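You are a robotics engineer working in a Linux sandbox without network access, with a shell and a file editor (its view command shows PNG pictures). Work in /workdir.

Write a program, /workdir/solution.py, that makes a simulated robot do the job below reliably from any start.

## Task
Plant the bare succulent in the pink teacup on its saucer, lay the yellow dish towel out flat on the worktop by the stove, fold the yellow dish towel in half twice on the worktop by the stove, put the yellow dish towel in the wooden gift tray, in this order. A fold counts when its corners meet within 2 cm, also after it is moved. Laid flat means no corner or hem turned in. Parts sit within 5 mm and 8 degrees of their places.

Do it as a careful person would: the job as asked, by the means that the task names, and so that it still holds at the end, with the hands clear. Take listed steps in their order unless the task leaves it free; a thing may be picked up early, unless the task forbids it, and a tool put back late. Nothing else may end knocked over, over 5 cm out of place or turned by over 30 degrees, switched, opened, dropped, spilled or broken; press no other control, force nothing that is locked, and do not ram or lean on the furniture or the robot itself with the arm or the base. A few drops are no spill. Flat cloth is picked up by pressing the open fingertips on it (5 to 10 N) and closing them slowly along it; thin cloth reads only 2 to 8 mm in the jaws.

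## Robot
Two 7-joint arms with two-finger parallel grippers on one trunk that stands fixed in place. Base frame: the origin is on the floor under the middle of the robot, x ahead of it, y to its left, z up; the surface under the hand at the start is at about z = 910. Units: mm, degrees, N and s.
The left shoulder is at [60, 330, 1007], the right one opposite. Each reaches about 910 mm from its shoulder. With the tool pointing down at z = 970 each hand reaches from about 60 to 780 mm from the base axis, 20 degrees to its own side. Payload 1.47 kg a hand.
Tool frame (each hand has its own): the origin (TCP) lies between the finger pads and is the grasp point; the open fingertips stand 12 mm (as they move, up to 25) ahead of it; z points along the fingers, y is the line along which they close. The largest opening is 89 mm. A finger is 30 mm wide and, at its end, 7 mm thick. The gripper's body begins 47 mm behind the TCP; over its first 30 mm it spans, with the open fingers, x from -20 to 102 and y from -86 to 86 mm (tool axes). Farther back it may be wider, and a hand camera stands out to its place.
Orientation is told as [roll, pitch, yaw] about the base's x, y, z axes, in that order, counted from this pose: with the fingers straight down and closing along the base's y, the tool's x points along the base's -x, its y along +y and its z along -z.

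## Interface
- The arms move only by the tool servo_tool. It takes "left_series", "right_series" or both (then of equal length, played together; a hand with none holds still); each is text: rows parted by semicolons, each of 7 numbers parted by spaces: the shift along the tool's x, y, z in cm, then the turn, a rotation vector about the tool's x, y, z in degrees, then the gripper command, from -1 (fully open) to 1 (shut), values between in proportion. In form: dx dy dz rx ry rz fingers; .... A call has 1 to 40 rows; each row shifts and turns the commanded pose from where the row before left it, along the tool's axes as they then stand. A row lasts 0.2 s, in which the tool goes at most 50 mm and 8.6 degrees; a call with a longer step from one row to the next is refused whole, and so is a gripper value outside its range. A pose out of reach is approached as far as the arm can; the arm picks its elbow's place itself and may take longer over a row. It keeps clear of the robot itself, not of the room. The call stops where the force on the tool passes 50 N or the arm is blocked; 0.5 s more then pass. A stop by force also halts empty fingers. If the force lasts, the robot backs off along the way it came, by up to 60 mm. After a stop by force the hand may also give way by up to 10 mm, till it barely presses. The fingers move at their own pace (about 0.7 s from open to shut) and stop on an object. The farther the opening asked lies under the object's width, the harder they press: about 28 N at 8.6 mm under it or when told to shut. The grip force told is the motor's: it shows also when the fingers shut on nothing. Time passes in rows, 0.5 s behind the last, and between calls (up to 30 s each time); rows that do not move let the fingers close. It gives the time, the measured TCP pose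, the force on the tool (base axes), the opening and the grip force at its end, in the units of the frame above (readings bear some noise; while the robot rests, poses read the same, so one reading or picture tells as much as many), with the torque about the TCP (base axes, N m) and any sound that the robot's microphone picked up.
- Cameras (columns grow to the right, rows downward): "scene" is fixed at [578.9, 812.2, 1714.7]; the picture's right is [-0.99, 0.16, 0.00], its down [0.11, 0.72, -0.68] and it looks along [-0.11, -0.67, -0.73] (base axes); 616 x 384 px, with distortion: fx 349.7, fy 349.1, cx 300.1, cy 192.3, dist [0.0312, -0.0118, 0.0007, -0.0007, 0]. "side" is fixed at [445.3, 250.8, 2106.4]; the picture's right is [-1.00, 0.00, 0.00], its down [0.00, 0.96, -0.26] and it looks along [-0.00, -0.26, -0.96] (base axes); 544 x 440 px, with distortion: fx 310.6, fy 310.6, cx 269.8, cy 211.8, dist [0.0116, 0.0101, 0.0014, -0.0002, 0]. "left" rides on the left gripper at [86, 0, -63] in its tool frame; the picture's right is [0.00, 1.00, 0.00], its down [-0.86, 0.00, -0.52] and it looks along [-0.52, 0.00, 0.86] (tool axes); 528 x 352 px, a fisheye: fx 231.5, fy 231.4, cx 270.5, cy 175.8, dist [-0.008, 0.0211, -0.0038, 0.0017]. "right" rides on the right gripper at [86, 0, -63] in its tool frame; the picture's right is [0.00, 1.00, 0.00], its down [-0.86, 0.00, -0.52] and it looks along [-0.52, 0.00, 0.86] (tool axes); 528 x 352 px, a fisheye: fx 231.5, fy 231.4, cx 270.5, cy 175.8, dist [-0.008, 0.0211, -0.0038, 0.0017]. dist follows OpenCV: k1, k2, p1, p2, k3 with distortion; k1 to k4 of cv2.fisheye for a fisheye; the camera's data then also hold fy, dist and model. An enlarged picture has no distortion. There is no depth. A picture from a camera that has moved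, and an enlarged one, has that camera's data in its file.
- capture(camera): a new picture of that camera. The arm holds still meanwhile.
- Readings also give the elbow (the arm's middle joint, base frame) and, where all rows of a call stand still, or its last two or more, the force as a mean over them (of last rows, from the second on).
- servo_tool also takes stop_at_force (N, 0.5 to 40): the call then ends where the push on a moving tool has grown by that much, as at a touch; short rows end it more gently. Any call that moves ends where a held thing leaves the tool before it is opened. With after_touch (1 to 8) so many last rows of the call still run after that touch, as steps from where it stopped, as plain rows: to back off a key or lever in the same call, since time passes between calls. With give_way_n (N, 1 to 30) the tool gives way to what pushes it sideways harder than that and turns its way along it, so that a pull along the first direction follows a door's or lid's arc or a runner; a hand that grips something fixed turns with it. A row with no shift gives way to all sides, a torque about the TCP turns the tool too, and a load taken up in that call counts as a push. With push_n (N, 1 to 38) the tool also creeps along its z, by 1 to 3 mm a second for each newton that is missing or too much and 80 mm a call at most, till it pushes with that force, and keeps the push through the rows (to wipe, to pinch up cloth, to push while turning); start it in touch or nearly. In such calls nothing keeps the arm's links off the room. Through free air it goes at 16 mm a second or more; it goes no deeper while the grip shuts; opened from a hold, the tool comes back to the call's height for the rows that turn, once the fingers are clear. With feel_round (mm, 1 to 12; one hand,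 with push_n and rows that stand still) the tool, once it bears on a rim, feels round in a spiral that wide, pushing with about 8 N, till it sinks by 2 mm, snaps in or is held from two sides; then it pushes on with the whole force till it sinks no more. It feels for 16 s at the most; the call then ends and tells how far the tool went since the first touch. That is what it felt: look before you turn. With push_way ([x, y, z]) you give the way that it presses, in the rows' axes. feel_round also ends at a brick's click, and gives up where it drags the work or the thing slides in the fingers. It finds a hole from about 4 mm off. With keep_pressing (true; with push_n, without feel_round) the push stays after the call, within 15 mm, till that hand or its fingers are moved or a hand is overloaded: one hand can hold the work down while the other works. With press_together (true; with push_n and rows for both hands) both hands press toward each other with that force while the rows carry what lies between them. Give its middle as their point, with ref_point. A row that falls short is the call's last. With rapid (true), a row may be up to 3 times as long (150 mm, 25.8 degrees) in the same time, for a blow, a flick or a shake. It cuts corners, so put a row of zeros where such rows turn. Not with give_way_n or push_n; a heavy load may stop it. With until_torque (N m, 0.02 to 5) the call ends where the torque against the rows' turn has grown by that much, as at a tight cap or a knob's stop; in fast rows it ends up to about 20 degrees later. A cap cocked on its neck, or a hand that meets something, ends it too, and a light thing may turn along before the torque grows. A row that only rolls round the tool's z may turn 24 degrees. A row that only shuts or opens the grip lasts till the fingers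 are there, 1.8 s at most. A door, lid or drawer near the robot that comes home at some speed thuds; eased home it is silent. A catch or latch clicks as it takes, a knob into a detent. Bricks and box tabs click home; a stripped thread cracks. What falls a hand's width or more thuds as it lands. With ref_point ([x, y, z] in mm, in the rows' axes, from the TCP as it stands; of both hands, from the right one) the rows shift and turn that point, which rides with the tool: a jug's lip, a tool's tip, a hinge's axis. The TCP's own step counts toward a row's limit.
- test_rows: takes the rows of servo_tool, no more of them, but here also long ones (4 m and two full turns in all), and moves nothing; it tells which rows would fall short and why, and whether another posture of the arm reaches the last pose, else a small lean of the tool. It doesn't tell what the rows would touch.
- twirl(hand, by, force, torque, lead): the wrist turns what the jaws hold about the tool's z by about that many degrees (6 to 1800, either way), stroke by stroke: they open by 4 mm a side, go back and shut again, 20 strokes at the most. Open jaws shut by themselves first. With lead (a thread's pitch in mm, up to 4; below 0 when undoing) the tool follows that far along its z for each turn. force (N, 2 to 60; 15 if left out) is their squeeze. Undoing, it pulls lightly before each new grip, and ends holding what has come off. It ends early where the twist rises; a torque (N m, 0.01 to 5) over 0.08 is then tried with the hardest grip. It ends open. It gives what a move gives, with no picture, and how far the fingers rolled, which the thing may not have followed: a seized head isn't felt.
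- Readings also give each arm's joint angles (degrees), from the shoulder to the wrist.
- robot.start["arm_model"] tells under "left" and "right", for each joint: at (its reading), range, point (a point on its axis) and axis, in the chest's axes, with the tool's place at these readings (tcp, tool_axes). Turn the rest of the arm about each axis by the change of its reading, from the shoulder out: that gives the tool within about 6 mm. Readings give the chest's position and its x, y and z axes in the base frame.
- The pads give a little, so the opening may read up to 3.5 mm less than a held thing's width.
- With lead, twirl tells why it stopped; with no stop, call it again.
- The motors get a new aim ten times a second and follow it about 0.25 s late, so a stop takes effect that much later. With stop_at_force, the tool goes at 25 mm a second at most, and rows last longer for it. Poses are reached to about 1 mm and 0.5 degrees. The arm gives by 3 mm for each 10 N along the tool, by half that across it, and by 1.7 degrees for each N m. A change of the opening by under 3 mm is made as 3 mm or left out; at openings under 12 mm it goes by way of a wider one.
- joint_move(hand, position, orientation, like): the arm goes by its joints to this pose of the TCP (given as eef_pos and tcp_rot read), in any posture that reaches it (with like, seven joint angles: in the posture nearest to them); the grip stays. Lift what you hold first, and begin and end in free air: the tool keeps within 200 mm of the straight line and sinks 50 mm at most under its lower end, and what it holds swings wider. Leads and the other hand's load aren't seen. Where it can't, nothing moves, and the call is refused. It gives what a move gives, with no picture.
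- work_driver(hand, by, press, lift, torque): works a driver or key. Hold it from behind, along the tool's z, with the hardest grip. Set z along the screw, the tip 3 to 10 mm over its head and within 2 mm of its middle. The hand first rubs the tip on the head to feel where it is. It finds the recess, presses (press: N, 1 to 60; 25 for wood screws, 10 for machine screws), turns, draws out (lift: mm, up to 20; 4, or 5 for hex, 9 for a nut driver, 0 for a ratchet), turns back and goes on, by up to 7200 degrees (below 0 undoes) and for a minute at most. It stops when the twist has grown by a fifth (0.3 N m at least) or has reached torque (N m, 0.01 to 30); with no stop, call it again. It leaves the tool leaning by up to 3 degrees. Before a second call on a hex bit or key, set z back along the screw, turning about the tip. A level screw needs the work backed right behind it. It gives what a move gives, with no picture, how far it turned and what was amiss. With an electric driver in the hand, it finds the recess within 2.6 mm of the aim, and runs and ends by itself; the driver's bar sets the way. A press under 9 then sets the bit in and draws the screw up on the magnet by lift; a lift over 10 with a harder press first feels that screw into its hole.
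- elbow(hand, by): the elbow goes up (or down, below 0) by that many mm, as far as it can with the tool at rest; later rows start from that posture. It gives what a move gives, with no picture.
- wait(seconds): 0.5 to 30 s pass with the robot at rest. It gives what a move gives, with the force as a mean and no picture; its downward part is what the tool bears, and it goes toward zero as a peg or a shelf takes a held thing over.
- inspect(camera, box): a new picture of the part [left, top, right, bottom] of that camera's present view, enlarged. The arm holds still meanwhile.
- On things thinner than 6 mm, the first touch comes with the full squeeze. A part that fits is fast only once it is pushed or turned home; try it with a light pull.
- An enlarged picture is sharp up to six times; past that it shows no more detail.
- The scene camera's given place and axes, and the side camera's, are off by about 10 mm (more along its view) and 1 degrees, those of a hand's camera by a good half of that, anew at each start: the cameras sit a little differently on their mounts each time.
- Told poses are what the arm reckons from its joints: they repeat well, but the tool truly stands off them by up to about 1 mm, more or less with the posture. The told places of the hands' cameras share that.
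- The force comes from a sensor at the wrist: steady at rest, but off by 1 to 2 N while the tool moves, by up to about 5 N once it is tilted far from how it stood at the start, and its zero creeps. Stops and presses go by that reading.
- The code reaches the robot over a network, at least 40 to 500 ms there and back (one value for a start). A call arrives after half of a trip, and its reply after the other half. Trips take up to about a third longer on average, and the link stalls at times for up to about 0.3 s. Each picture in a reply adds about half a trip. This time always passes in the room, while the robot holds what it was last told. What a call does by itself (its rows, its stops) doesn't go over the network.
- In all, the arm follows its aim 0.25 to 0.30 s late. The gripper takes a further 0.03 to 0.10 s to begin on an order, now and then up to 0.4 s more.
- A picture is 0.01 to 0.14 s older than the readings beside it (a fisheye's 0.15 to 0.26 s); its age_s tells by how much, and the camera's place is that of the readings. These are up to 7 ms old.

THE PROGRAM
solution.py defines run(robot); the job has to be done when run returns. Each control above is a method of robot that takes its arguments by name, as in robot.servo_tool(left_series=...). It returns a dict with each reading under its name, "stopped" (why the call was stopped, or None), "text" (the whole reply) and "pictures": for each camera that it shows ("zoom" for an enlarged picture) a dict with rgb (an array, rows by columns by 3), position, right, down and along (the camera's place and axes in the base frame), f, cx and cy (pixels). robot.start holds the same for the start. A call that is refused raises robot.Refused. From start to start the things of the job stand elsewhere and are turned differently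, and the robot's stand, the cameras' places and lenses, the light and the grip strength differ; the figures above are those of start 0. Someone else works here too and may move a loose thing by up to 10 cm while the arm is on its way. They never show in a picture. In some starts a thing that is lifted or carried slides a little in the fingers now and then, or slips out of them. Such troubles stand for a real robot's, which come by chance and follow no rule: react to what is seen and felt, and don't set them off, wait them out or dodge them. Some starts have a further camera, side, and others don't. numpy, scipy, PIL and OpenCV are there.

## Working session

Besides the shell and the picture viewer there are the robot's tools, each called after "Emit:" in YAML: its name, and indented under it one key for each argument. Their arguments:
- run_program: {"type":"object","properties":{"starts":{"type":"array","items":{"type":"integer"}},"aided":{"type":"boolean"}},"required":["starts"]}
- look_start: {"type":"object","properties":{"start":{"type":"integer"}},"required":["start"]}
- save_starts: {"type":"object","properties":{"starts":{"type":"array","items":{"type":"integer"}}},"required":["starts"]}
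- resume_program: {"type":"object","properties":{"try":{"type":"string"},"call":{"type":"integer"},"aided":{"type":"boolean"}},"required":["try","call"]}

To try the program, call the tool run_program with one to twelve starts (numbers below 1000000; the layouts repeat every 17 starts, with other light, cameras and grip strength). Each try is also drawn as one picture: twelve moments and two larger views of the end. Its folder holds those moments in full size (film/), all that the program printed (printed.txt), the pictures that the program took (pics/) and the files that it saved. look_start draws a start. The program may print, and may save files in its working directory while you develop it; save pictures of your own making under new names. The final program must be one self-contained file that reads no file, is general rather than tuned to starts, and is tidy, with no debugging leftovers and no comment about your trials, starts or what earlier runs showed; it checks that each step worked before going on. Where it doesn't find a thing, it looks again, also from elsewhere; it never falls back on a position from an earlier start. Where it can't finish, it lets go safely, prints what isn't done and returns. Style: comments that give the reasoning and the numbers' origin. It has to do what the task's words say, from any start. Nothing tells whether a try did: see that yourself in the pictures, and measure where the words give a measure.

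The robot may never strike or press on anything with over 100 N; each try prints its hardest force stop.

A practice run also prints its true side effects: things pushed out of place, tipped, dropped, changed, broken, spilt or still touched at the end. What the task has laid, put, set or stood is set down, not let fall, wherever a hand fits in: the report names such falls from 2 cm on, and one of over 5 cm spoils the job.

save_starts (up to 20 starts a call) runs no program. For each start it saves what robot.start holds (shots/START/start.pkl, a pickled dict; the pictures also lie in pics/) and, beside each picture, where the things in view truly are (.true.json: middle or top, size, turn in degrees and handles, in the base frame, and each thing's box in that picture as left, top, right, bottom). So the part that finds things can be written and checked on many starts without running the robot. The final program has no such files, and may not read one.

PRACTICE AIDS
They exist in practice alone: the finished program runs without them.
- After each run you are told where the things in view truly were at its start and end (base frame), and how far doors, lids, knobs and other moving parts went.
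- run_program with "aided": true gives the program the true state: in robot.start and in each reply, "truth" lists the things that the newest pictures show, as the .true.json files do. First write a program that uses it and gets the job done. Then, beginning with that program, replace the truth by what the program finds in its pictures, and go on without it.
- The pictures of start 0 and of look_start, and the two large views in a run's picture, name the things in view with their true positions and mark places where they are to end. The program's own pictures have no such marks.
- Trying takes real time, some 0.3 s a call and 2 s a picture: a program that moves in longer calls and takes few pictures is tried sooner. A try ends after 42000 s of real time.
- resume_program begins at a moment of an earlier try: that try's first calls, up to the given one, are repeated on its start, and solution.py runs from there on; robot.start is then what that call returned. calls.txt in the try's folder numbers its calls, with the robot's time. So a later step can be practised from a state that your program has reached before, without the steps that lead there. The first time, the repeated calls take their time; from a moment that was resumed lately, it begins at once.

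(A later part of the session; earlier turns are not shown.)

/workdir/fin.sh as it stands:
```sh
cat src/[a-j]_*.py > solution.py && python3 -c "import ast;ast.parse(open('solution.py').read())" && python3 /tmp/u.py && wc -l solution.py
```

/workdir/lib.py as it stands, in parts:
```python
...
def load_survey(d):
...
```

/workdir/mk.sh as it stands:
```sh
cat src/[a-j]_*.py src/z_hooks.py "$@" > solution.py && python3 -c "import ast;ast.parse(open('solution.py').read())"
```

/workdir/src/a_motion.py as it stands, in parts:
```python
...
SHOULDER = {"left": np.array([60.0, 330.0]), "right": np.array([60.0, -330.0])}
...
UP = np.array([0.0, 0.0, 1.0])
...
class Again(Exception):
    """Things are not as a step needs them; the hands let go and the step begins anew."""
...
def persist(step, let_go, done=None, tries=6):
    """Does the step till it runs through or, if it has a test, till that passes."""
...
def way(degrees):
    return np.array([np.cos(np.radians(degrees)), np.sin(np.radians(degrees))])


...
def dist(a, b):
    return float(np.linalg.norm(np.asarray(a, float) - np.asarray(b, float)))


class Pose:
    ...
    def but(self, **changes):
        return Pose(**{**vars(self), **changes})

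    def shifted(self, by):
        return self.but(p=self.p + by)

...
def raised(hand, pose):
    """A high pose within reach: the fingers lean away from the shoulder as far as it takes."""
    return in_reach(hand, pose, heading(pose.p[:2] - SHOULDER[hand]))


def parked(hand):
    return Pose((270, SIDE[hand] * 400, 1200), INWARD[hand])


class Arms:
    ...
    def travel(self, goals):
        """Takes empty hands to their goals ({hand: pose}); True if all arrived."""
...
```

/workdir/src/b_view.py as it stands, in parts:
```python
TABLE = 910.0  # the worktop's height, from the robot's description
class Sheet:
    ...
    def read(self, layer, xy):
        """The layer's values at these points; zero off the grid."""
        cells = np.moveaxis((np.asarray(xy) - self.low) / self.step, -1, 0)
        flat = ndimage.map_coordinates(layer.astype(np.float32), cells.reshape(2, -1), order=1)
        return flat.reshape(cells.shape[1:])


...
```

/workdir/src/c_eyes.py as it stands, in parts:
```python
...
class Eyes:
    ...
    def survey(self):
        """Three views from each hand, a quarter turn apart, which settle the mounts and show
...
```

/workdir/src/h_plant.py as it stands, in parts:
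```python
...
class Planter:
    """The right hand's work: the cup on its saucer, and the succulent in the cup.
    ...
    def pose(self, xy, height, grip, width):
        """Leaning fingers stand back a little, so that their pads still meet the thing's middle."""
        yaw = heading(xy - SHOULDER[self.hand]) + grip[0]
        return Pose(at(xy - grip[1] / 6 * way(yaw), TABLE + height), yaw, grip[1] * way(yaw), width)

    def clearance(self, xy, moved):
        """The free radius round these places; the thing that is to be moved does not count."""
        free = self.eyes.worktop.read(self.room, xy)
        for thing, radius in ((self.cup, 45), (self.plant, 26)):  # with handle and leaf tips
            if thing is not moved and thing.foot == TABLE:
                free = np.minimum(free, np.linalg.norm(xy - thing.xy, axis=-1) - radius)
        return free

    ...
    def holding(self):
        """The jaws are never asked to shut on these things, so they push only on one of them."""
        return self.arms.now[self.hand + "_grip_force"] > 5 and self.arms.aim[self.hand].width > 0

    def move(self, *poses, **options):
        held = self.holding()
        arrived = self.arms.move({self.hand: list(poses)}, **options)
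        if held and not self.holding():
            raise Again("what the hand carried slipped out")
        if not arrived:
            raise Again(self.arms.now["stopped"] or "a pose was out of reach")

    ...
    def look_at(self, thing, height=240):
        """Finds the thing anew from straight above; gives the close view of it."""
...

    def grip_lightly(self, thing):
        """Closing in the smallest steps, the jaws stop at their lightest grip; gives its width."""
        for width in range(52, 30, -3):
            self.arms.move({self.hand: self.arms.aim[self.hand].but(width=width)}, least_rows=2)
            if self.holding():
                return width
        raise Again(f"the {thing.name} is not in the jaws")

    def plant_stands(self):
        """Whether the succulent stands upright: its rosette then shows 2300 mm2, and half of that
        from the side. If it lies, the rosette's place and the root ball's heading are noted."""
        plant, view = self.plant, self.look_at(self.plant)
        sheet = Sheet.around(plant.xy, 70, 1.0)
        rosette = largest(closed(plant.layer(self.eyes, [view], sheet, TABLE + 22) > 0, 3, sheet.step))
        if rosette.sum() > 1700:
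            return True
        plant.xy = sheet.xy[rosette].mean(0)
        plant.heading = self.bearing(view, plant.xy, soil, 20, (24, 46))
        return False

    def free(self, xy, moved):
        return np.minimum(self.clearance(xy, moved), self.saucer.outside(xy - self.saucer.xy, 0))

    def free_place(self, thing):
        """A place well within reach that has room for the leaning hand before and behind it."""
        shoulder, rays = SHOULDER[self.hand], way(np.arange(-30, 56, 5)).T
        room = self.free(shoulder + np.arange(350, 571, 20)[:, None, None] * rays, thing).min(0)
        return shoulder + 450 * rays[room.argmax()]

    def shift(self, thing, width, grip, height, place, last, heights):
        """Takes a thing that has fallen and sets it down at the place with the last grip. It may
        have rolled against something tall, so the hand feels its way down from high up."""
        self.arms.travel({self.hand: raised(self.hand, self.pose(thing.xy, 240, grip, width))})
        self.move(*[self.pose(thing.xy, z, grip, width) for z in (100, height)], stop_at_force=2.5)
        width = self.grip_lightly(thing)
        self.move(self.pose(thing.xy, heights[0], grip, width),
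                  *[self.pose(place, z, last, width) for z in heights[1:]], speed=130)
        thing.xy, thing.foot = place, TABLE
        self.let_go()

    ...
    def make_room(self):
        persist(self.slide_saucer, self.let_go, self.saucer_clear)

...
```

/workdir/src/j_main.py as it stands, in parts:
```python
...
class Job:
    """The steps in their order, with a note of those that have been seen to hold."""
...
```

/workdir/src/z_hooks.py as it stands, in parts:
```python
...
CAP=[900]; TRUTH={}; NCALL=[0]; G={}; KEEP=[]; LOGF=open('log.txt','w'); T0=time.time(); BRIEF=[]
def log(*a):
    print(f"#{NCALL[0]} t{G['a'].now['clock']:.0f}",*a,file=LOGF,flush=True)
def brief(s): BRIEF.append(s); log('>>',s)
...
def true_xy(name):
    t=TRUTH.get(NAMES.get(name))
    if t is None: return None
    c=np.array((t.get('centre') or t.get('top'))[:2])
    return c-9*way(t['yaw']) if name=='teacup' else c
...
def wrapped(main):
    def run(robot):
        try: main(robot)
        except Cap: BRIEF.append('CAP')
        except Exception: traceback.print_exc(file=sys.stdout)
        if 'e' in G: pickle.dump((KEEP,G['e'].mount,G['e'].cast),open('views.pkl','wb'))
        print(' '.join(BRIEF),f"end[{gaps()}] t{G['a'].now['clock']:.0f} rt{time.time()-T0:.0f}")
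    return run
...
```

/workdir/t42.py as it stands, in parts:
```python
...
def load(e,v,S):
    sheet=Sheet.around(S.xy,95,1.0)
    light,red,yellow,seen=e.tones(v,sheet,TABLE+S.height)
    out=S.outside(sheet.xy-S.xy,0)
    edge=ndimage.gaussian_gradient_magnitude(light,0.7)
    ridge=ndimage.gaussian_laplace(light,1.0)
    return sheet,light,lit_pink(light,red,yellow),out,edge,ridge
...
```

```bash
cd /workdir && cp bak/solution066.py solution.py && for s in 11 2 10; do echo == $s; grep -B7 AGAIN runs/068_start$s/log.txt | cut -c1-230 | head -60; done
```

```text
== 11
#30 t50 spot teacup 0.67 [ 706.5 -115. ] err [-0.5 -2.7]
#40 t67 spot saucer 0.82 [ 543. -309.] err [ 0. -3.]
#40 t67 >> |DROP r0->17 tilt67 z28
#43 t69 spot saucer 0.82 [ 543. -309.] err [ 0. -3.]
#43 t69 cup_seated False [17.8 -1.1] 915.0
#43 t69 choose_grip teacup (36, -30) to [ 482.9 -176.1]
#47 t86 STOP _dmove stopped in row 5 (right hand): the held thing left the tool; the commanded pose is now the measured one
#47 t86 >> AGAIN(shift:what the hand carried slipped out)
#51 t93 spot saucer 0.80 [ 544. -310.] err [ 0. -3.]
#51 t93 cup_seated False [15.3 -2.7] 915.0
#51 t93 choose_grip teacup (261, -5) to [ 482.9 -176.1]
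#54 t108 STOP _dmove stopped in row 2 (right hand): the held thing left the tool; the commanded pose is now the measured one
#57 t112 STOP _dmove stopped in row 4 (right hand): the held thing left the tool; the commanded pose is now the measured one
#57 t112 >> AGAIN(shift:what the hand carried slipped out)
#61 t117 spot saucer 0.84 [ 549. -310.] err [ 0. -3.]
#61 t117 cup_seated False [-0.1 -2.5] 915.0
#61 t117 choose_grip teacup (135, -40) to [ 482.9 -176.1]
#65 t133 STOP _dmove stopped in row 9 (right hand): the held thing left the tool; the commanded pose is now the measured one
#65 t133 >> AGAIN(shift:what the hand carried slipped out)
#69 t137 spot saucer 0.81 [ 550. -313.] err [ 1. -4.]
#69 t137 cup_seated False [-1.1  0.5] 910.0
#72 t138 spot teacup 0.67 [ 509.9 -237.5] err [ 0.8 -4.6]
#75 t140 spot teacup 0.72 [ 508.9 -236.5] err [-0.2 -3.6]
#75 t140 cup_stands True [ 508.9 -236.5] h302 saucer [ 550. -313.] {'name': 'pink teacup', 'centre': [513.0, -241.0, 936.0], 'size': [72.0, 54.0, 52.0], 'yaw': -64.0, 'tilt': 0, 'foot_top_z': [910.0, 962.0]}
#75 t140 choose_grip teacup (261, -5) to [ 550. -313.]
#77 t144 spot teacup 0.36 [ 510.9 -228.5] err [24.  -8.6]
#79 t147 >> AGAIN(put_cup:the open jaws did not get down round the teac)
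== 2
#67 t140 choose_grip teacup (117, 0) to [ 467.8 -139.8]
#72 t162 touch [ 468.8 -139.6  949. ] True [0.  0.2 0.2]
#73 t166 >> shift
#76 t169 spot teacup 0.73 [ 467.8 -142.8] err [-2.6 -2.2]
#76 t169 cup_stands True [ 467.8 -142.8] h104 saucer [ 559. -289.] {'name': 'pink teacup', 'centre': [468.0, -132.0, 936.0], 'size': [72.0, 54.0, 52.0], 'yaw': 106.0, 'tilt': 0, 'foot_top_z': [910.0, 962.0]}
#76 t169 choose_grip teacup (270, 0) to [ 559. -289.]
#78 t175 spot teacup 0.33 [ 467.8 -142.8] False
#78 t175 >> AGAIN(reach:the teacup is not where it was)
--
#147 t326 spot saucer 0.71 [ 548. -290.] err [-3. -1.]
#147 t326 cup_seated False [56.9 14.3] 910.0
#150 t329 spot teacup 0.57 [ 611.9 -241.7] err [-2.  -0.7]
#153 t331 spot teacup 0.57 [ 612.9 -241.7] err [-1.  -0.7]
#153 t331 cup_stands True [ 612.9 -241.7] h226 saucer [ 548. -290.] {'name': 'pink teacup', 'centre': [622.0, -245.0, 936.0], 'size': [72.0, 54.0, 52.0], 'yaw': -26.0, 'tilt': 0, 'foot_top_z': [910.0, 962.0]}
#153 t331 choose_grip teacup (207, 0) to [ 548. -290.]
#155 t336 spot teacup 0.34 [ 612.9 -241.7] False
#155 t336 >> AGAIN(reach:the teacup is not where it was)
#159 t341 spot saucer 0.69 [ 548. -291.] err [-3. -2.]
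#159 t341 cup_seated False [64.9 49.3] 910.0
#162 t345 spot teacup 0.57 [ 611.9 -241.7] err [-2.  -0.7]
#162 t345 cup_stands True [ 611.9 -241.7] h226 saucer [ 548. -291.] {'name': 'pink teacup', 'centre': [622.0, -245.0, 936.0], 'size': [72.0, 54.0, 52.0], 'yaw': -26.0, 'tilt': 0, 'foot_top_z': [910.0, 962.0]}
#162 t345 choose_grip teacup (243, 0) to [ 548. -291.]
#164 t351 spot teacup 0.26 [ 611.9 -241.7] False
#164 t351 >> AGAIN(reach:the teacup is not where it was)
== 10
#111 t234 choose_grip teacup (54, -25) to [ 494.7 -446.5]
#116 t254 touch [ 498.  -443.6  946.6] True [ 0.  -0.5 -0.4]
#117 t257 >> shift
#121 t264 spot teacup 0.76 [ 501.7 -454.5] err [ 0.3 -1.1]
#121 t264 cup_stands True [ 501.7 -454.5] h134 saucer [ 560. -308.] {'name': 'pink teacup', 'centre': [495.0, -447.0, 936.0], 'size': [72.0, 54.0, 52.0], 'yaw': 135.0, 'tilt': 0, 'foot_top_z': [910.0, 962.0]}
#121 t264 choose_grip teacup (297, 10) to [ 560. -308.]
#123 t268 spot teacup 0.60 [ 503.7 -455.5] err [ 2.3 -2.1]
#125 t271 >> AGAIN(put_cup:the open jaws did not get down round the teac)
#129 t277 spot saucer 0.85 [ 560. -309.] err [ 0. -1.]
#129 t277 cup_seated False [ -58.3 -145.5] 910.0
#132 t279 spot teacup 0.76 [ 501.7 -454.5] err [ 0.3 -1.1]
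#132 t279 cup_stands True [ 501.7 -454.5] h136 saucer [ 560. -309.] {'name': 'pink teacup', 'centre': [495.0, -447.0, 936.0], 'size': [72.0, 54.0, 52.0], 'yaw': 135.0, 'tilt': 0, 'foot_top_z': [910.0, 962.0]}
#132 t279 choose_grip teacup (117, -40) to [ 560. -309.]
#134 t284 spot teacup 0.75 [ 500.7 -453.5] err [-0.7 -0.1]
#136 t286 >> AGAIN(put_cup:the open jaws did not get down round the teac)
```

```bash
cd /workdir && ls runs/068_start2/pics | sed -n 1,200p | tr '\n' ' ' | cut -c1-1500; grep -h "spot teacup" runs/068_start*/log.txt runs/067_start*/log.txt | awk '{print $5}' | sort -n | head -30 | tr '\n' ' '
```

```text
000_left.json 000_left.png 000_right.json 000_right.png 000_scene.json 000_scene.png 000_side.json 000_side.png 004_left.json 004_left.png 005_right.json 005_right.png 009_left.json 009_left.png 010_right.json 010_right.png 014_left.json 014_left.png 015_right.json 015_right.png 019_right.json 019_right.png 020_zoom.json 020_zoom.png 023_right.json 023_right.png 031_right.json 031_right.png 032_zoom.json 032_zoom.png 034_right.json 034_right.png 035_zoom.json 035_zoom.png 040_right.json 040_right.png 053_right.json 053_right.png 054_zoom.json 054_zoom.png 056_right.json 056_right.png 057_zoom.json 057_zoom.png 070_right.json 070_right.png 071_zoom.json 071_zoom.png 073_right.json 073_right.png 080_right.json 080_right.png 086_right.json 086_right.png 087_zoom.json 087_zoom.png 098_right.json 098_right.png 099_zoom.json 099_zoom.png 102_right.json 102_right.png 105_right.json 105_right.png 106_zoom.json 106_zoom.png 109_right.json 109_right.png 110_zoom.json 110_zoom.png 112_right.json 112_right.png 123_right.json 123_right.png 124_zoom.json 124_zoom.png 126_right.json 126_right.png 127_zoom.json 127_zoom.png 137_right.json 137_right.png 138_zoom.json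 138_zoom.png 140_right.json 140_right.png 146_right.json 146_right.png 151_right.json 151_right.png 152_zoom.json 152_zoom.png 163_right.json 163_right.png 164_zoom.json 164_zoom.png 167_right.json 167_right.png 177_right.json 177_right.png 178_zoom.json 178_zoom.png 180_right.json 180_right.png 181_zoom.json 181_zoom.png 183_rig
0.02 0.02 0.02 0.03 0.03 0.03 0.03 0.03 0.03 0.05 0.06 0.06 0.06 0.06 0.06 0.07 0.07 0.07 0.08 0.08 0.08 0.08 0.08 0.12 0.12 0.12 0.13 0.13 0.13 0.13 
```

```bash
cd /workdir && python3 - <<'E'
import glob
from PIL import Image
import numpy as np
fs=sorted(glob.glob('runs/068_start2/pics/*_right.png'))
print(fs[-14:])
ims=[Image.open(f'runs/068_start2/pics/{n:03d}_right.png').convert('RGB') for n in (40,102,112,146,183)]+[Image.open(f) .convert('RGB') for f in fs[-8:-4]]
W=np.vstack([np.hstack([np.array(i) for i in ims[k:k+3]]) for k in (0,3,6)])
Image.fromarray(W).save('v/m.png')
E
grep -h -A1 "choose_grip teacup" runs/068_start*/log.txt runs/067_start*/log.txt | grep "spot teacup" | awk '{print $5}' | sort -n | tr '\n' ' '
```

```text
['runs/068_start2/pics/167_right.png', 'runs/068_start2/pics/177_right.png', 'runs/068_start2/pics/180_right.png', 'runs/068_start2/pics/183_right.png', 'runs/068_start2/pics/186_right.png', 'runs/068_start2/pics/190_right.png', 'runs/068_start2/pics/193_right.png', 'runs/068_start2/pics/196_right.png', 'runs/068_start2/pics/199_right.png', 'runs/068_start2/pics/203_right.png', 'runs/068_start2/pics/206_right.png', 'runs/068_start2/pics/209_right.png', 'runs/068_start2/pics/215_right.png', 'runs/068_start2/pics/220_right.png']
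0.26 0.33 0.34 0.36 0.41 0.46 0.50 0.51 0.51 0.51 0.52 0.53 0.53 0.53 0.54 0.54 0.54 0.54 0.54 0.55 0.55 0.56 0.56 0.56 0.56 0.56 0.56 0.56 0.56 0.56 0.56 0.57 0.57 0.57 0.57 0.57 0.57 0.57 0.57 0.57 0.57 0.58 0.58 0.59 0.59 0.59 0.59 0.59 0.60 0.60 0.61 0.61 0.61 0.61 0.61 0.61 0.62 0.62 0.62 0.62 0.62 0.62 0.63 0.63 0.63 0.65 0.66 0.67 0.69 0.70 0.73 0.75 0.75 0.82 0.82 
```

View /workdir/v/m.png

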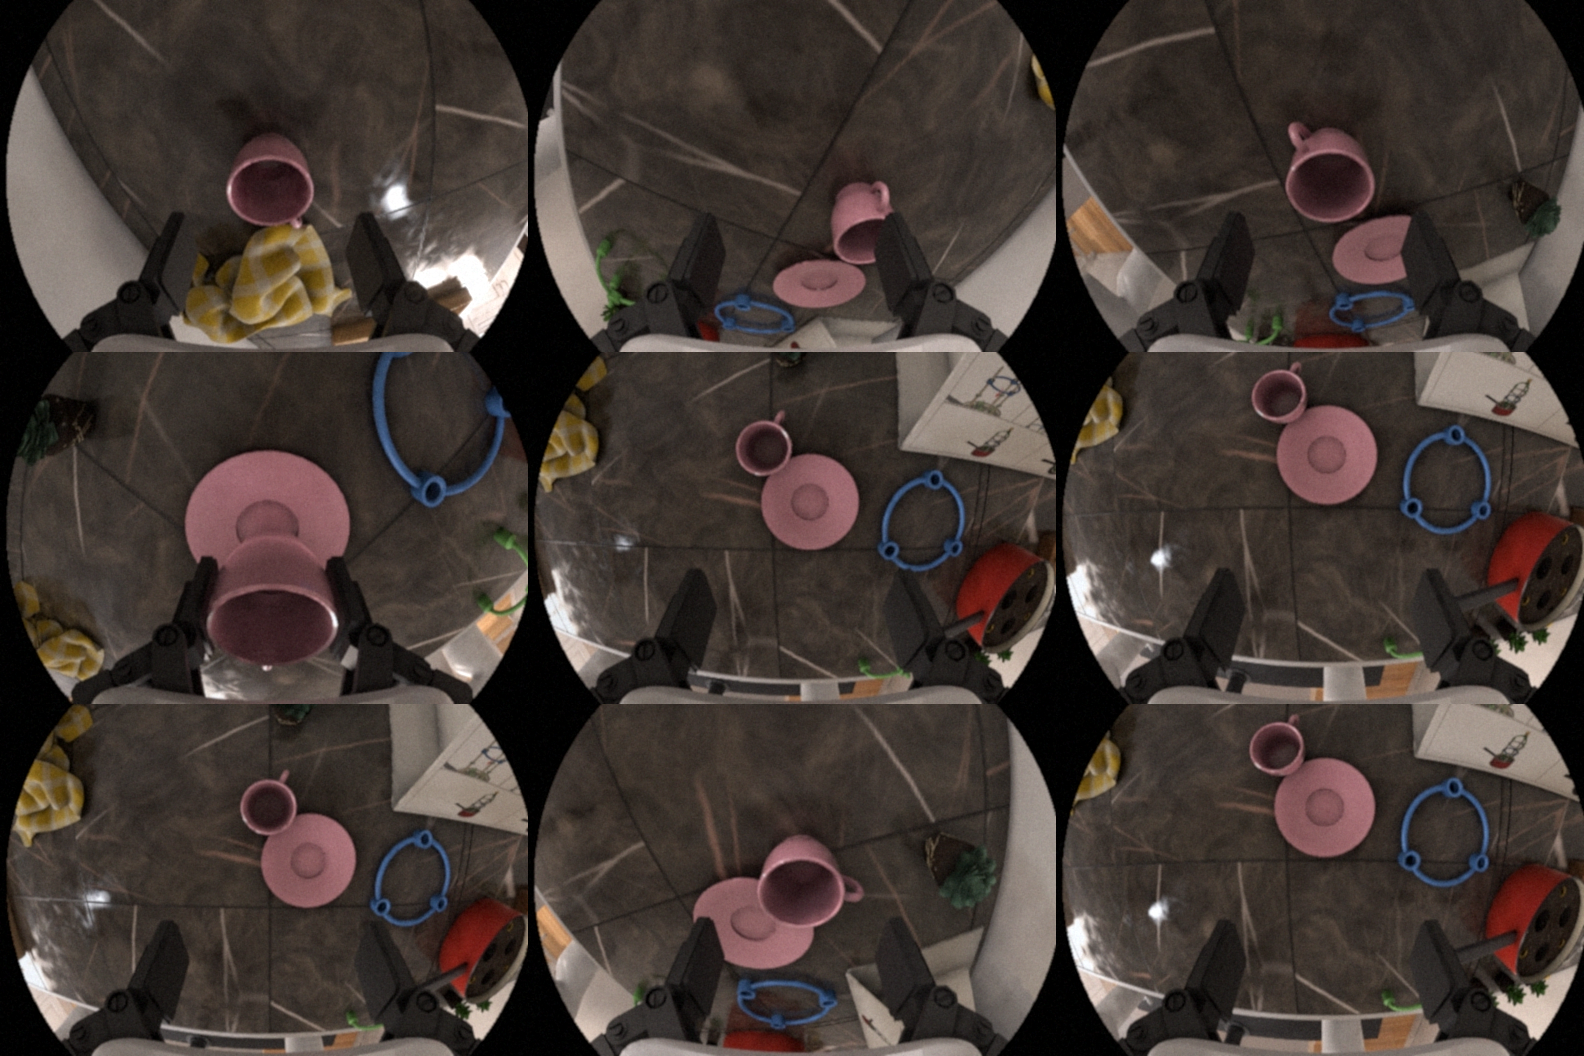

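```bash
cd /workdir && python3 - <<'E'
p='src/h_plant.py'; s=open(p).read()
old=s[s.index('    def grip_lightly('):s.index('    def plant_stands(')]
new='''    def close_on(self, thing):
        """Gives the width asked of the jaws. On the succulent they close in the smallest steps, and
        stop at their lightest grip. The cup is 54 mm wide, but only 40 at its foot."""
        for width in range(52, 30, -3) if thing is self.plant else [32]:
            self.arms.move({self.hand: self.arms.aim[self.hand].but(width=width)}, least_rows=2)
            if self.holding():
                return width
        raise Again(f"the {thing.name} is not in the jaws")

'''
s=s.replace(old,new).replace('grip_lightly','close_on')
old=s[s.index('        shoulder, rays = SHOULDER[self.hand], way(np.arange(-30'):s.index('    def shift(')]
new='''        shoulder, rays, radii = SHOULDER[self.hand], way(np.arange(-30, 56, 5)).T, (450, 390)
        room = np.array([self.free(shoulder + (radius + np.arange(-100, 121, 20))[:, None, None] * rays, thing).min(0)
                         for radius in radii])
        far, ray = np.unravel_index(np.minimum(room, 90).argmax(), room.shape)
        return shoulder + radii[far] * rays[ray]

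'''
s=s.replace(old,new)
open(p,'w').write(s)
E
cat > t44.py <<'E'
from lib import *
for d in sorted(glob.glob('runs/068_*')+glob.glob('runs/067_*')):
    e,V,T=load_survey(d); e.cast=pickle.load(open(d+'/svy.pkl','rb'))[1]
    P=Planter(None,e,V)
    ls=[l for l in open(d+'/log.txt') if 'spot saucer' in l and 'err' in l][-1]
    P.saucer.xy=np.array([float(x) for x in ls.split('[')[1].split(']')[0].split()])
    sh=SHOULDER['right']; rays=way(np.arange(-30,56,5)).T
    for R in (450,390):
        room=P.free(sh+(R+np.arange(-100,121,20))[:,None,None]*rays,P.cup).min(0)
        print(d[-7:],R,room.argmax()*5-30,round(room.max()),end=' | ')
    print(P.free_place(P.cup))
E
python3 t44.py
```

```text
_start0 450 15 129 | _start0 390 15 129 | [ 494.67 -213.53]
_start1 450 0 68 | _start1 390 0 68 | [ 510. -330.]
_start2 450 25 107 | _start2 390 25 107 | [ 467.84 -139.82]
_start3 450 15 71 | _start3 390 15 73 | [ 436.71 -229.06]
_start4 450 15 64 | _start4 390 15 92 | [ 436.71 -229.06]
_start5 450 20 78 | _start5 390 25 96 | [ 413.46 -165.18]
_start6 450 -15 111 | _start6 390 -15 100 | [ 494.67 -446.47]
_start7 450 10 65 | _start7 390 15 77 | [ 436.71 -229.06]
_start1 450 0 71 | _start1 390 0 72 | [ 450. -330.]
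start10 450 -15 22 | start10 390 35 41 | [ 379.47 -106.31]
start11 450 20 94 | start11 390 20 94 | [ 482.86 -176.09]
start12 450 -10 63 | start12 390 -10 63 | [ 503.16 -408.14]
_start2 450 25 114 | _start2 390 25 114 | [ 467.84 -139.82]
_start3 450 15 72 | _start3 390 15 76 | [ 436.71 -229.06]
_start8 450 20 84 | _start8 390 25 103 | [ 413.46 -165.18]
_start9 450 -10 70 | _start9 390 -10 70 | [ 503.16 -408.14]
```

```bash
cd /workdir && cat > src/e42.py <<'E'

def main(robot):
    job=Job(robot); a=job.arms; CAP[0]=800
    views=job.eyes.survey(); a.travel({'left':parked('left')})
    P=Planter(a,job.eyes,views); P.make_room()
    rng=np.random.default_rng(int(abs(robot.start['left_eef_pos'][0]*10+robot.start['right_eef_pos'][1]*100)))
    real=P.bring
    for k,r in enumerate((rng.choice([0,12]),110)):
        def drop(thing,grip,*rest):
            held=a.aim['right']; 
            spots=[P.saucer.xy+r*way(d) for d in rng.permutation(np.arange(0,360,15))]
            xy=max(spots,key=lambda q:min(P.clearance(q,thing),70)-max(q[0]-600,0))
            tilt=-45 if grip[1]>-12 else 28
            g=(grip[0],tilt); z=(100,88) if k==0 else (135,100)
            P.move(P.pose(thing.xy,z[0],grip,held.width),P.pose(xy,z[0],grip,held.width),speed=130)
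            a.move({'right':[raised('right',P.pose(xy,h,g,held.width)) for h in z]})
            a.move({'right':a.aim['right'].but(width=89)},least_rows=4); a.move({'right':a.aim['right'].shifted(60*UP)})
            thing.xy=xy; thing.foot=TABLE
        P.bring=drop
        persist(P.put_plant if k else P.put_cup,P.let_go,tries=4); P.bring=real; P.lowered=bool(k)
        v=P.look_at(P.saucer); t=TRUTH['bare succulent' if k else 'pink teacup']; s=TRUTH['small pink saucer']
        brief(f"|DROP r{r}->{dist(t['centre'][:2],s['centre'][:2]):.0f} tilt{t['tilt']} z{t['centre'][2]-910:.0f} place{dist(P.free_place(P.plant if k else P.cup),SHOULDER['right']):.0f}")
        try: persist(*((P.put_plant,P.let_go,P.planted) if k else (P.put_cup,P.let_go,P.cup_seated)),tries=8)
        except Failed as f: brief('FAILED '+str(f)); return
        brief(f"seated{dist(true_xy('teacup'),true_xy('saucer')):.1f}/{TRUTH['pink teacup']['tilt']}")
run=wrapped(main)
E
sh mk.sh src/e42.py
```

```text
(no output)
```

Emit:
run_program:
  starts: [3,4,5,8,10,11]
  aided: true

```text
start 3: the program ran to its end; ended at 280 s after 158 calls; force stops 0; side effects: none; picture: runs/069_start3/film.png
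truly, at the start (base frame, mm): small pink saucer middle [609.0, -307.0, 919.0], turned -119.0 degrees; pink teacup middle [682.0, -174.0, 936.0], turned 177.0 degrees; bare succulent middle [657.0, -434.0, 945.0], turned 106.0 degrees; yellow dish towel middle [588.0, -21.0, 935.0], its own corners [[465.0, 30.0, 925.0], [568.0, 74.0, 912.0], [693.0, -127.0, 911.0], [529.0, 4.0, 932.0]], 20% lying open; worktop by the stove top [510.0, 0.0, 910.0], turned -90.0 degrees; tray top [496.0, 391.0, 917.0], turned -96.0 degrees; green trellis dome middle [308.0, -550.0, 948.0], turned -90.0 degrees; blue trellis hoop middle [526.0, -550.0, 918.0], turned -90.0 degrees; wooden gift tray middle [496.0, 391.0, 930.0], turned -96.0 degrees
truly, at the end (base frame, mm): small pink saucer middle [609.0, -314.0, 919.0], turned -121.0 degrees; pink teacup middle [599.0, -314.0, 941.0], turned -177.0 degrees; bare succulent middle [608.0, -315.0, 962.0], turned 15.0 degrees; yellow dish towel middle [588.0, -21.0, 935.0], its own corners [[465.0, 30.0, 925.0], [568.0, 74.0, 912.0], [693.0, -127.0, 911.0], [529.0, 4.0, 932.0]], 20% lying open; worktop by the stove top [510.0, 0.0, 910.0], turned -90.0 degrees; tray top [496.0, 391.0, 917.0], turned -96.0 degrees; blue trellis hoop middle [526.0, -550.0, 918.0], turned -90.0 degrees; wooden gift tray middle [496.0, 391.0, 930.0], turned -96.0 degrees; green trellis dome middle [308.0, -550.0, 948.0], turned -90.0 degrees; trellis leaflet middle [716.0, -710.0, 1043.0], turned -90.0 degrees
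Trying again: the teacup has been moved
Trying again: the teacup is not in the jaws
Trying again: stopped in row 6 (right hand): the force on the tool changed by as much as was asked; the commanded pose now lies on the row's line, as far along as the tool got
Trying again: stopped in row 6 (right hand): the force on the tool changed by as much as was asked; the commanded pose now lies on the row's line, as far along as the tool got
Trying again: stopped in row 6 (right hand): the force on the tool changed by as much as was asked; the commanded pose now lies on the row's line, as far along as the tool got
AGAIN(put_cup:the teacup has been moved) AGAIN(persist:the teacup is not in the jaws) |DROP r12->10 tilt0 z31 place390 seated1.3/0 |DROP r110->97 tilt79 z21 place390 LIES AGAIN(shift:stopped in row 6 (right hand): the force on t) LIES AGAIN(shift:stopped in row 6 (right hand): the force on t) LIES AGAIN(shift:stopped in row 6 (right hand): the force on t) LIES standup LIES standup planted 1.1 1.5 tilt 0 0 seated1.1/0 end[69/112/82] t279 rt245

start 4: the program ran to its end; ended at 191 s after 123 calls; force stops 0; side effects: none; picture: runs/069_start4/film.png
truly, at the start (base frame, mm): small pink saucer middle [536.0, -353.0, 919.0], turned -81.0 degrees; pink teacup middle [663.0, -267.0, 936.0], turned -63.0 degrees; bare succulent middle [684.0, -448.0, 945.0], turned -152.0 degrees; yellow dish towel middle [559.0, -6.0, 933.0], its own corners [[477.0, 102.0, 922.0], [572.0, 69.0, 923.0], [613.0, -117.0, 911.0], [497.0, 37.0, 946.0]], 19% lying open; worktop by the stove top [510.0, 0.0, 910.0], turned -90.0 degrees; tray top [535.0, 471.0, 917.0], turned -83.0 degrees
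truly, at the end (base frame, mm): small pink saucer middle [536.0, -353.0, 919.0], turned -81.0 degrees; pink teacup middle [541.0, -360.0, 941.0], turned -47.0 degrees; bare succulent middle [535.0, -352.0, 962.0], turned -107.0 degrees; yellow dish towel middle [559.0, -6.0, 933.0], its own corners [[477.0, 102.0, 922.0], [572.0, 69.0, 923.0], [613.0, -117.0, 911.0], [497.0, 37.0, 946.0]], 19% lying open; worktop by the stove top [510.0, 0.0, 910.0], turned -90.0 degrees; tray top [535.0, 471.0, 917.0], turned -83.0 degrees; blue trellis hoop middle [526.0, -550.0, 918.0], turned -90.0 degrees; green trellis dome middle [308.0, -550.0, 948.0], turned -90.0 degrees; wooden gift tray middle [535.0, 471.0, 930.0], turned -83.0 degrees; sweet pea seedling middle [257.0, -670.0, 951.0], turned -90.0 degrees; old red saucepan middle [402.0, -675.0, 962.0], turned -90.0 degrees; trellis leaflet middle [716.0, -710.0, 1043.0], turned -90.0 degrees
|DROP r0->11 tilt6 z34 place390 seated1.2/0 |DROP r110->134 tilt79 z21 place390 LIES standup LIES standup planted 1.2 1.4 tilt 0 0 seated1.2/0 end[72/100/84] t191 rt176

start 5: the program ran to its end; ended at 169 s after 108 calls; force stops 0; side effects: none; picture: runs/069_start5/film.png
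truly, at the start (base frame, mm): small pink saucer middle [478.0, -195.0, 919.0], turned -143.0 degrees; pink teacup middle [673.0, -338.0, 936.0], turned -73.0 degrees; bare succulent middle [443.0, -350.0, 945.0], turned 54.0 degrees; yellow dish towel middle [697.0, 7.0, 936.0], its own corners [[591.0, 99.0, 918.0], [681.0, 80.0, 913.0], [789.0, -67.0, 911.0], [615.0, 38.0, 945.0]], 17% lying open; worktop by the stove top [510.0, 0.0, 910.0], turned -90.0 degrees; tray top [524.0, 473.0, 917.0], turned -102.0 degrees
truly, at the end (base frame, mm): small pink saucer middle [561.0, -289.0, 919.0], turned -157.0 degrees; pink teacup middle [565.0, -296.0, 941.0], turned -55.0 degrees; bare succulent middle [561.0, -288.0, 962.0], turned 37.0 degrees; yellow dish towel middle [697.0, 7.0, 936.0], its own corners [[591.0, 99.0, 918.0], [681.0, 80.0, 913.0], [789.0, -67.0, 911.0], [615.0, 38.0, 945.0]], 17% lying open; worktop by the stove top [510.0, 0.0, 910.0], turned -90.0 degrees; tray top [524.0, 473.0, 917.0], turned -102.0 degrees; blue trellis hoop middle [526.0, -550.0, 918.0], turned -90.0 degrees; green trellis dome middle [308.0, -550.0, 948.0], turned -90.0 degrees; wooden gift tray middle [524.0, 473.0, 930.0], turned -102.0 degrees
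slide |DROP r12->23 tilt0 z35 place390 seated1.2/0 |DROP r110->127 tilt0 z35 place390 planted 1.2 1.3 tilt 0 0 seated1.2/0 end[70/92/84] t168 rt157

start 8: the program ran to its end; ended at 287 s after 152 calls; force stops 0; side effects: none; picture: runs/069_start8/film.png
truly, at the start (base frame, mm): small pink saucer middle [561.0, -138.0, 919.0], turned -61.0 degrees; pink teacup middle [727.0, -345.0, 936.0], turned -78.0 degrees; bare succulent middle [475.0, -354.0, 945.0], turned -77.0 degrees; yellow dish towel middle [707.0, 34.0, 934.0], its own corners [[575.0, 76.0, 917.0], [676.0, 116.0, 926.0], [815.0, -34.0, 911.0], [635.0, 67.0, 951.0]], 22% lying open; worktop by the stove top [510.0, 0.0, 910.0], turned -90.0 degrees; tray top [564.0, 311.0, 917.0], turned -96.0 degrees
truly, at the end (base frame, mm): small pink saucer middle [558.0, -284.0, 919.0], turned -74.0 degrees; pink teacup middle [551.0, -277.0, 941.0], turned 136.0 degrees; bare succulent middle [557.0, -286.0, 962.0], turned -70.0 degrees; yellow dish towel middle [707.0, 34.0, 934.0], its own corners [[575.0, 76.0, 917.0], [676.0, 116.0, 926.0], [815.0, -34.0, 911.0], [635.0, 67.0, 951.0]], 22% lying open; worktop by the stove top [510.0, 0.0, 910.0], turned -90.0 degrees; tray top [564.0, 311.0, 917.0], turned -96.0 degrees; blue trellis hoop middle [526.0, -550.0, 918.0], turned -90.0 degrees; green trellis dome middle [308.0, -550.0, 948.0], turned -90.0 degrees; wooden gift tray middle [564.0, 311.0, 930.0], turned -96.0 degrees
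slide |DROP r0->17 tilt67 z28 place390 standup standup seated0.9/0 |DROP r110->111 tilt79 z21 place390 LIES standup LIES standup planted 0.9 2.8 tilt 0 0 seated0.9/0 end[69/109/68] t286 rt253

start 10: the program ran to its end; ended at 407 s after 188 calls; force stops 0; side effects: none; picture: runs/069_start10/film.png
truly, at the start (base frame, mm): small pink saucer middle [373.0, -348.0, 919.0], turned -127.0 degrees; pink teacup middle [644.0, -234.0, 936.0], turned -96.0 degrees; bare succulent middle [549.0, -412.0, 945.0], turned -107.0 degrees; yellow dish towel middle [610.0, -88.0, 935.0], its own corners [[514.0, 22.0, 914.0], [599.0, -12.0, 911.0], [706.0, -175.0, 911.0], [541.0, -45.0, 950.0]], 19% lying open; worktop by the stove top [510.0, -50.0, 910.0], turned -90.0 degrees; tray top [618.0, 326.0, 917.0], turned -78.0 degrees; wooden gift tray middle [618.0, 326.0, 930.0], turned -78.0 degrees
truly, at the end (base frame, mm): small pink saucer middle [562.0, -310.0, 919.0], turned -127.0 degrees; pink teacup middle [569.0, -312.0, 941.0], turned -17.0 degrees; bare succulent middle [559.0, -308.0, 962.0], turned -163.0 degrees; yellow dish towel middle [610.0, -88.0, 935.0], its own corners [[514.0, 22.0, 914.0], [599.0, -12.0, 911.0], [706.0, -175.0, 911.0], [541.0, -45.0, 950.0]], 19% lying open; worktop by the stove top [510.0, -50.0, 910.0], turned -90.0 degrees; tray top [618.0, 326.0, 917.0], turned -78.0 degrees; blue trellis hoop middle [526.0, -600.0, 918.0], turned -90.0 degrees; green trellis dome middle [308.0, -600.0, 948.0], turned -90.0 degrees
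Trying again: stopped in row 6 (right hand): the force on the tool changed by as much as was asked; the commanded pose now lies on the row's line, as far along as the tool got
Trying again: stopped in row 6 (right hand): the force on the tool changed by as much as was asked; the commanded pose now lies on the row's line, as far along as the tool got
Trying again: stopped in row 6 (right hand): the force on the tool changed by as much as was asked; the commanded pose now lies on the row's line, as far along as the tool got
Trying again: stopped in row 6 (right hand): the force on the tool changed by as much as was asked; the commanded pose now lies on the row's line, as far along as the tool got
Trying again: stopped in row 6 (right hand): the force on the tool changed by as much as was asked; the commanded pose now lies on the row's line, as far along as the tool got
Trying again: stopped in row 6 (right hand): the force on the tool changed by as much as was asked; the commanded pose now lies on the row's line, as far along as the tool got
slide |DROP r12->19 tilt68 z41 place390 standup standup seated1.1/0 |DROP r110->77 tilt79 z21 place450 LIES AGAIN(shift:stopped in row 6 (right hand): the force on t) LIES AGAIN(shift:stopped in row 6 (right hand): the force on t) LIES AGAIN(shift:stopped in row 6 (right hand): the force on t) LIES AGAIN(shift:stopped in row 6 (right hand): the force on t) LIES AGAIN(shift:stopped in row 6 (right hand): the force on t) LIES AGAIN(shift:stopped in row 6 (right hand): the force on t) LIES standup LIES standup planted 1.7 2.0 tilt 0 0 seated1.7/0 end[80/91/77] t407 rt345

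start 11: the program ran to its end; ended at 368 s after 190 calls; force stops 0; side effects: none; picture: runs/069_start11/film.png
truly, at the start (base frame, mm): small pink saucer middle [480.0, -69.0, 919.0], turned 14.0 degrees; pink teacup middle [714.0, -118.0, 936.0], turned -39.0 degrees; bare succulent middle [625.0, -257.0, 945.0], turned -15.0 degrees; yellow dish towel middle [609.0, 65.0, 934.0], its own corners [[550.0, 209.0, 920.0], [635.0, 139.0, 911.0], [649.0, -49.0, 911.0], [567.0, 116.0, 917.0]], 20% lying open; worktop by the stove top [510.0, 100.0, 910.0], turned -90.0 degrees; tray top [567.0, 504.0, 917.0], turned -117.0 degrees; beaded cane middle [462.0, -795.0, 1060.0], turned -90.0 degrees; old red saucepan middle [402.0, -575.0, 962.0], turned -90.0 degrees; beaded cane middle [462.0, -845.0, 1060.0], turned -90.0 degrees; beaded cane middle [462.0, -895.0, 1060.0], turned -90.0 degrees; trellis leaflet middle [716.0, -610.0, 1043.0], turned -90.0 degrees; sweet pea seedling middle [257.0, -642.0, 951.0], turned -90.0 degrees; blue trellis hoop middle [526.0, -450.0, 918.0], turned -90.0 degrees; sweet pea seedling middle [257.0, -570.0, 951.0], turned -90.0 degrees; sweet pea seedling middle [257.0, -714.0, 951.0], turned -90.0 degrees; cane rack middle [462.0, -870.0, 930.0], turned -90.0 degrees
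truly, at the end (base frame, mm): small pink saucer middle [536.0, -309.0, 919.0], turned -41.0 degrees; pink teacup middle [529.0, -317.0, 941.0], turned -129.0 degrees; bare succulent middle [535.0, -310.0, 962.0], turned 172.0 degrees; yellow dish towel middle [609.0, 65.0, 934.0], its own corners [[550.0, 209.0, 920.0], [635.0, 139.0, 911.0], [649.0, -49.0, 911.0], [567.0, 116.0, 917.0]], 20% lying open; worktop by the stove top [510.0, 100.0, 910.0], turned -90.0 degrees; tray top [567.0, 504.0, 917.0], turned -117.0 degrees; blue trellis hoop middle [526.0, -450.0, 918.0], turned -90.0 degrees; green trellis dome middle [308.0, -450.0, 948.0], turned -90.0 degrees; old red saucepan middle [402.0, -575.0, 962.0], turned -90.0 degrees; sweet pea seedling middle [257.0, -570.0, 951.0], turned -90.0 degrees; trellis leaflet middle [716.0, -610.0, 1043.0], turned -90.0 degrees; wooden gift tray middle [567.0, 504.0, 930.0], turned -117.0 degrees; sweet pea seedling middle [257.0, -642.0, 951.0], turned -90.0 degrees
Trying again: what the hand carried slipped out
Trying again: the teacup is not in the jaws
slide |DROP r0->14 tilt68 z28 place450 AGAIN(shift:what the hand carried slipped out) standup AGAIN(shift:the teacup is not in the jaws) standup standup seated1.8/0 |DROP r110->177 tilt79 z21 place450 LIES standup LIES standup planted 1.7 0.3 tilt 0 0 seated1.7/0 end[94/110/72] t367 rt313
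```

```bash
cd /workdir && sh fin.sh && awk 'length>120{print FILENAME": "FNR": "length}' src/[a-j]_*.py; mkdir -p bak/src069 && cp src/[a-j]_*.py bak/src069/ && diff bak/src066/f_towel.py src/f_towel.py; sh mk.sh && tail -3 solution.py
```

```text
1814 solution.py
179,181c179,181
<         """Hangs the towel from one hand, lets it down beyond the worktop's front and draws it up
<         over that edge, which combs its lowest corner out flat; gives that corner's place and the
<         length that hung."""
---
>         """Hangs the towel from one hand and trails it along the worktop, which lays its lowest
>         corner out; gives that corner's place and the length that hung. Held by one hand only, it
>         stays well over the worktop, so that a slip does not put it on the floor."""
183,185c183,185
<         start = -side * 180
<         hold = Pose((370, start, 1480), self.facing(holder, (370, start), INWARD[holder]), width=0)
<         watch = Pose((330, start - side * 260, 1150), INWARD[taker], (0, side * 60))
---
>         start, u = np.array([self.front + 135, -side * 180]), way(side * 42)
>         hold = Pose(at(start, 1480), self.facing(holder, start, INWARD[holder]), width=0)
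>         watch = Pose((330, start[1] - side * 260, 1150), INWARD[taker], (0, side * 60))
189c189
<         hanging = Cloth(self.eyes, view, Sheet((120, 880), (620, 1450), 2.0, True), start)
---
>         hanging = Cloth(self.eyes, view, Sheet((120, 880), (620, 1450), 2.0, True), start[1])
192,194c192,194
<         over, u, low = np.array([self.front - 58, -side * 110]), way(side * 25), TABLE + max(length - 190, 80)
<         station = lambda along, z: Pose(at(over + along * u, z), self.facing(holder, over, heading(-u)), width=0)
<         self.carry({holder: [station(0, min(TABLE + length + 40, 1480)), station(0, low + 60), station(470, low)]})
---
>         low = TABLE + max(length - 190, 80)
>         self.carry({holder: [Pose(at(start + along * u, z), self.facing(holder, start, heading(-u)), width=0)
>                              for along, z in ((0, min(TABLE + length + 15, 1480)), (190, low + 20), (400, low))]})
196,204c196,199
<         for along in (470, 530):
<             cloth = self.look(taker, over + (along - 250) * u, 260, 400)
<             if not cloth.found:
<                 break
<             tip = cloth.ring[np.argmin(cloth.ring @ u)]
<             if tip[0] > self.front + 50:
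<                 return tip, length
<             self.carry({holder: [station(530, low + 40)]})
<         raise Again("the towel's tip did not come up on the worktop")
---
>         cloth = self.look(taker, start + 150 * u, 260, 400)
>         if not cloth.found:
>             raise Again("the towel's tip does not show on the worktop")
>         return cloth.ring[np.argmin(cloth.ring @ u)], length
run=wrapped(run)
def resumed(robot,cal):
    a=Arms(robot); e=Eyes(a); e.mount,e.cast=cal; return a,e,Folder(a,e)
```

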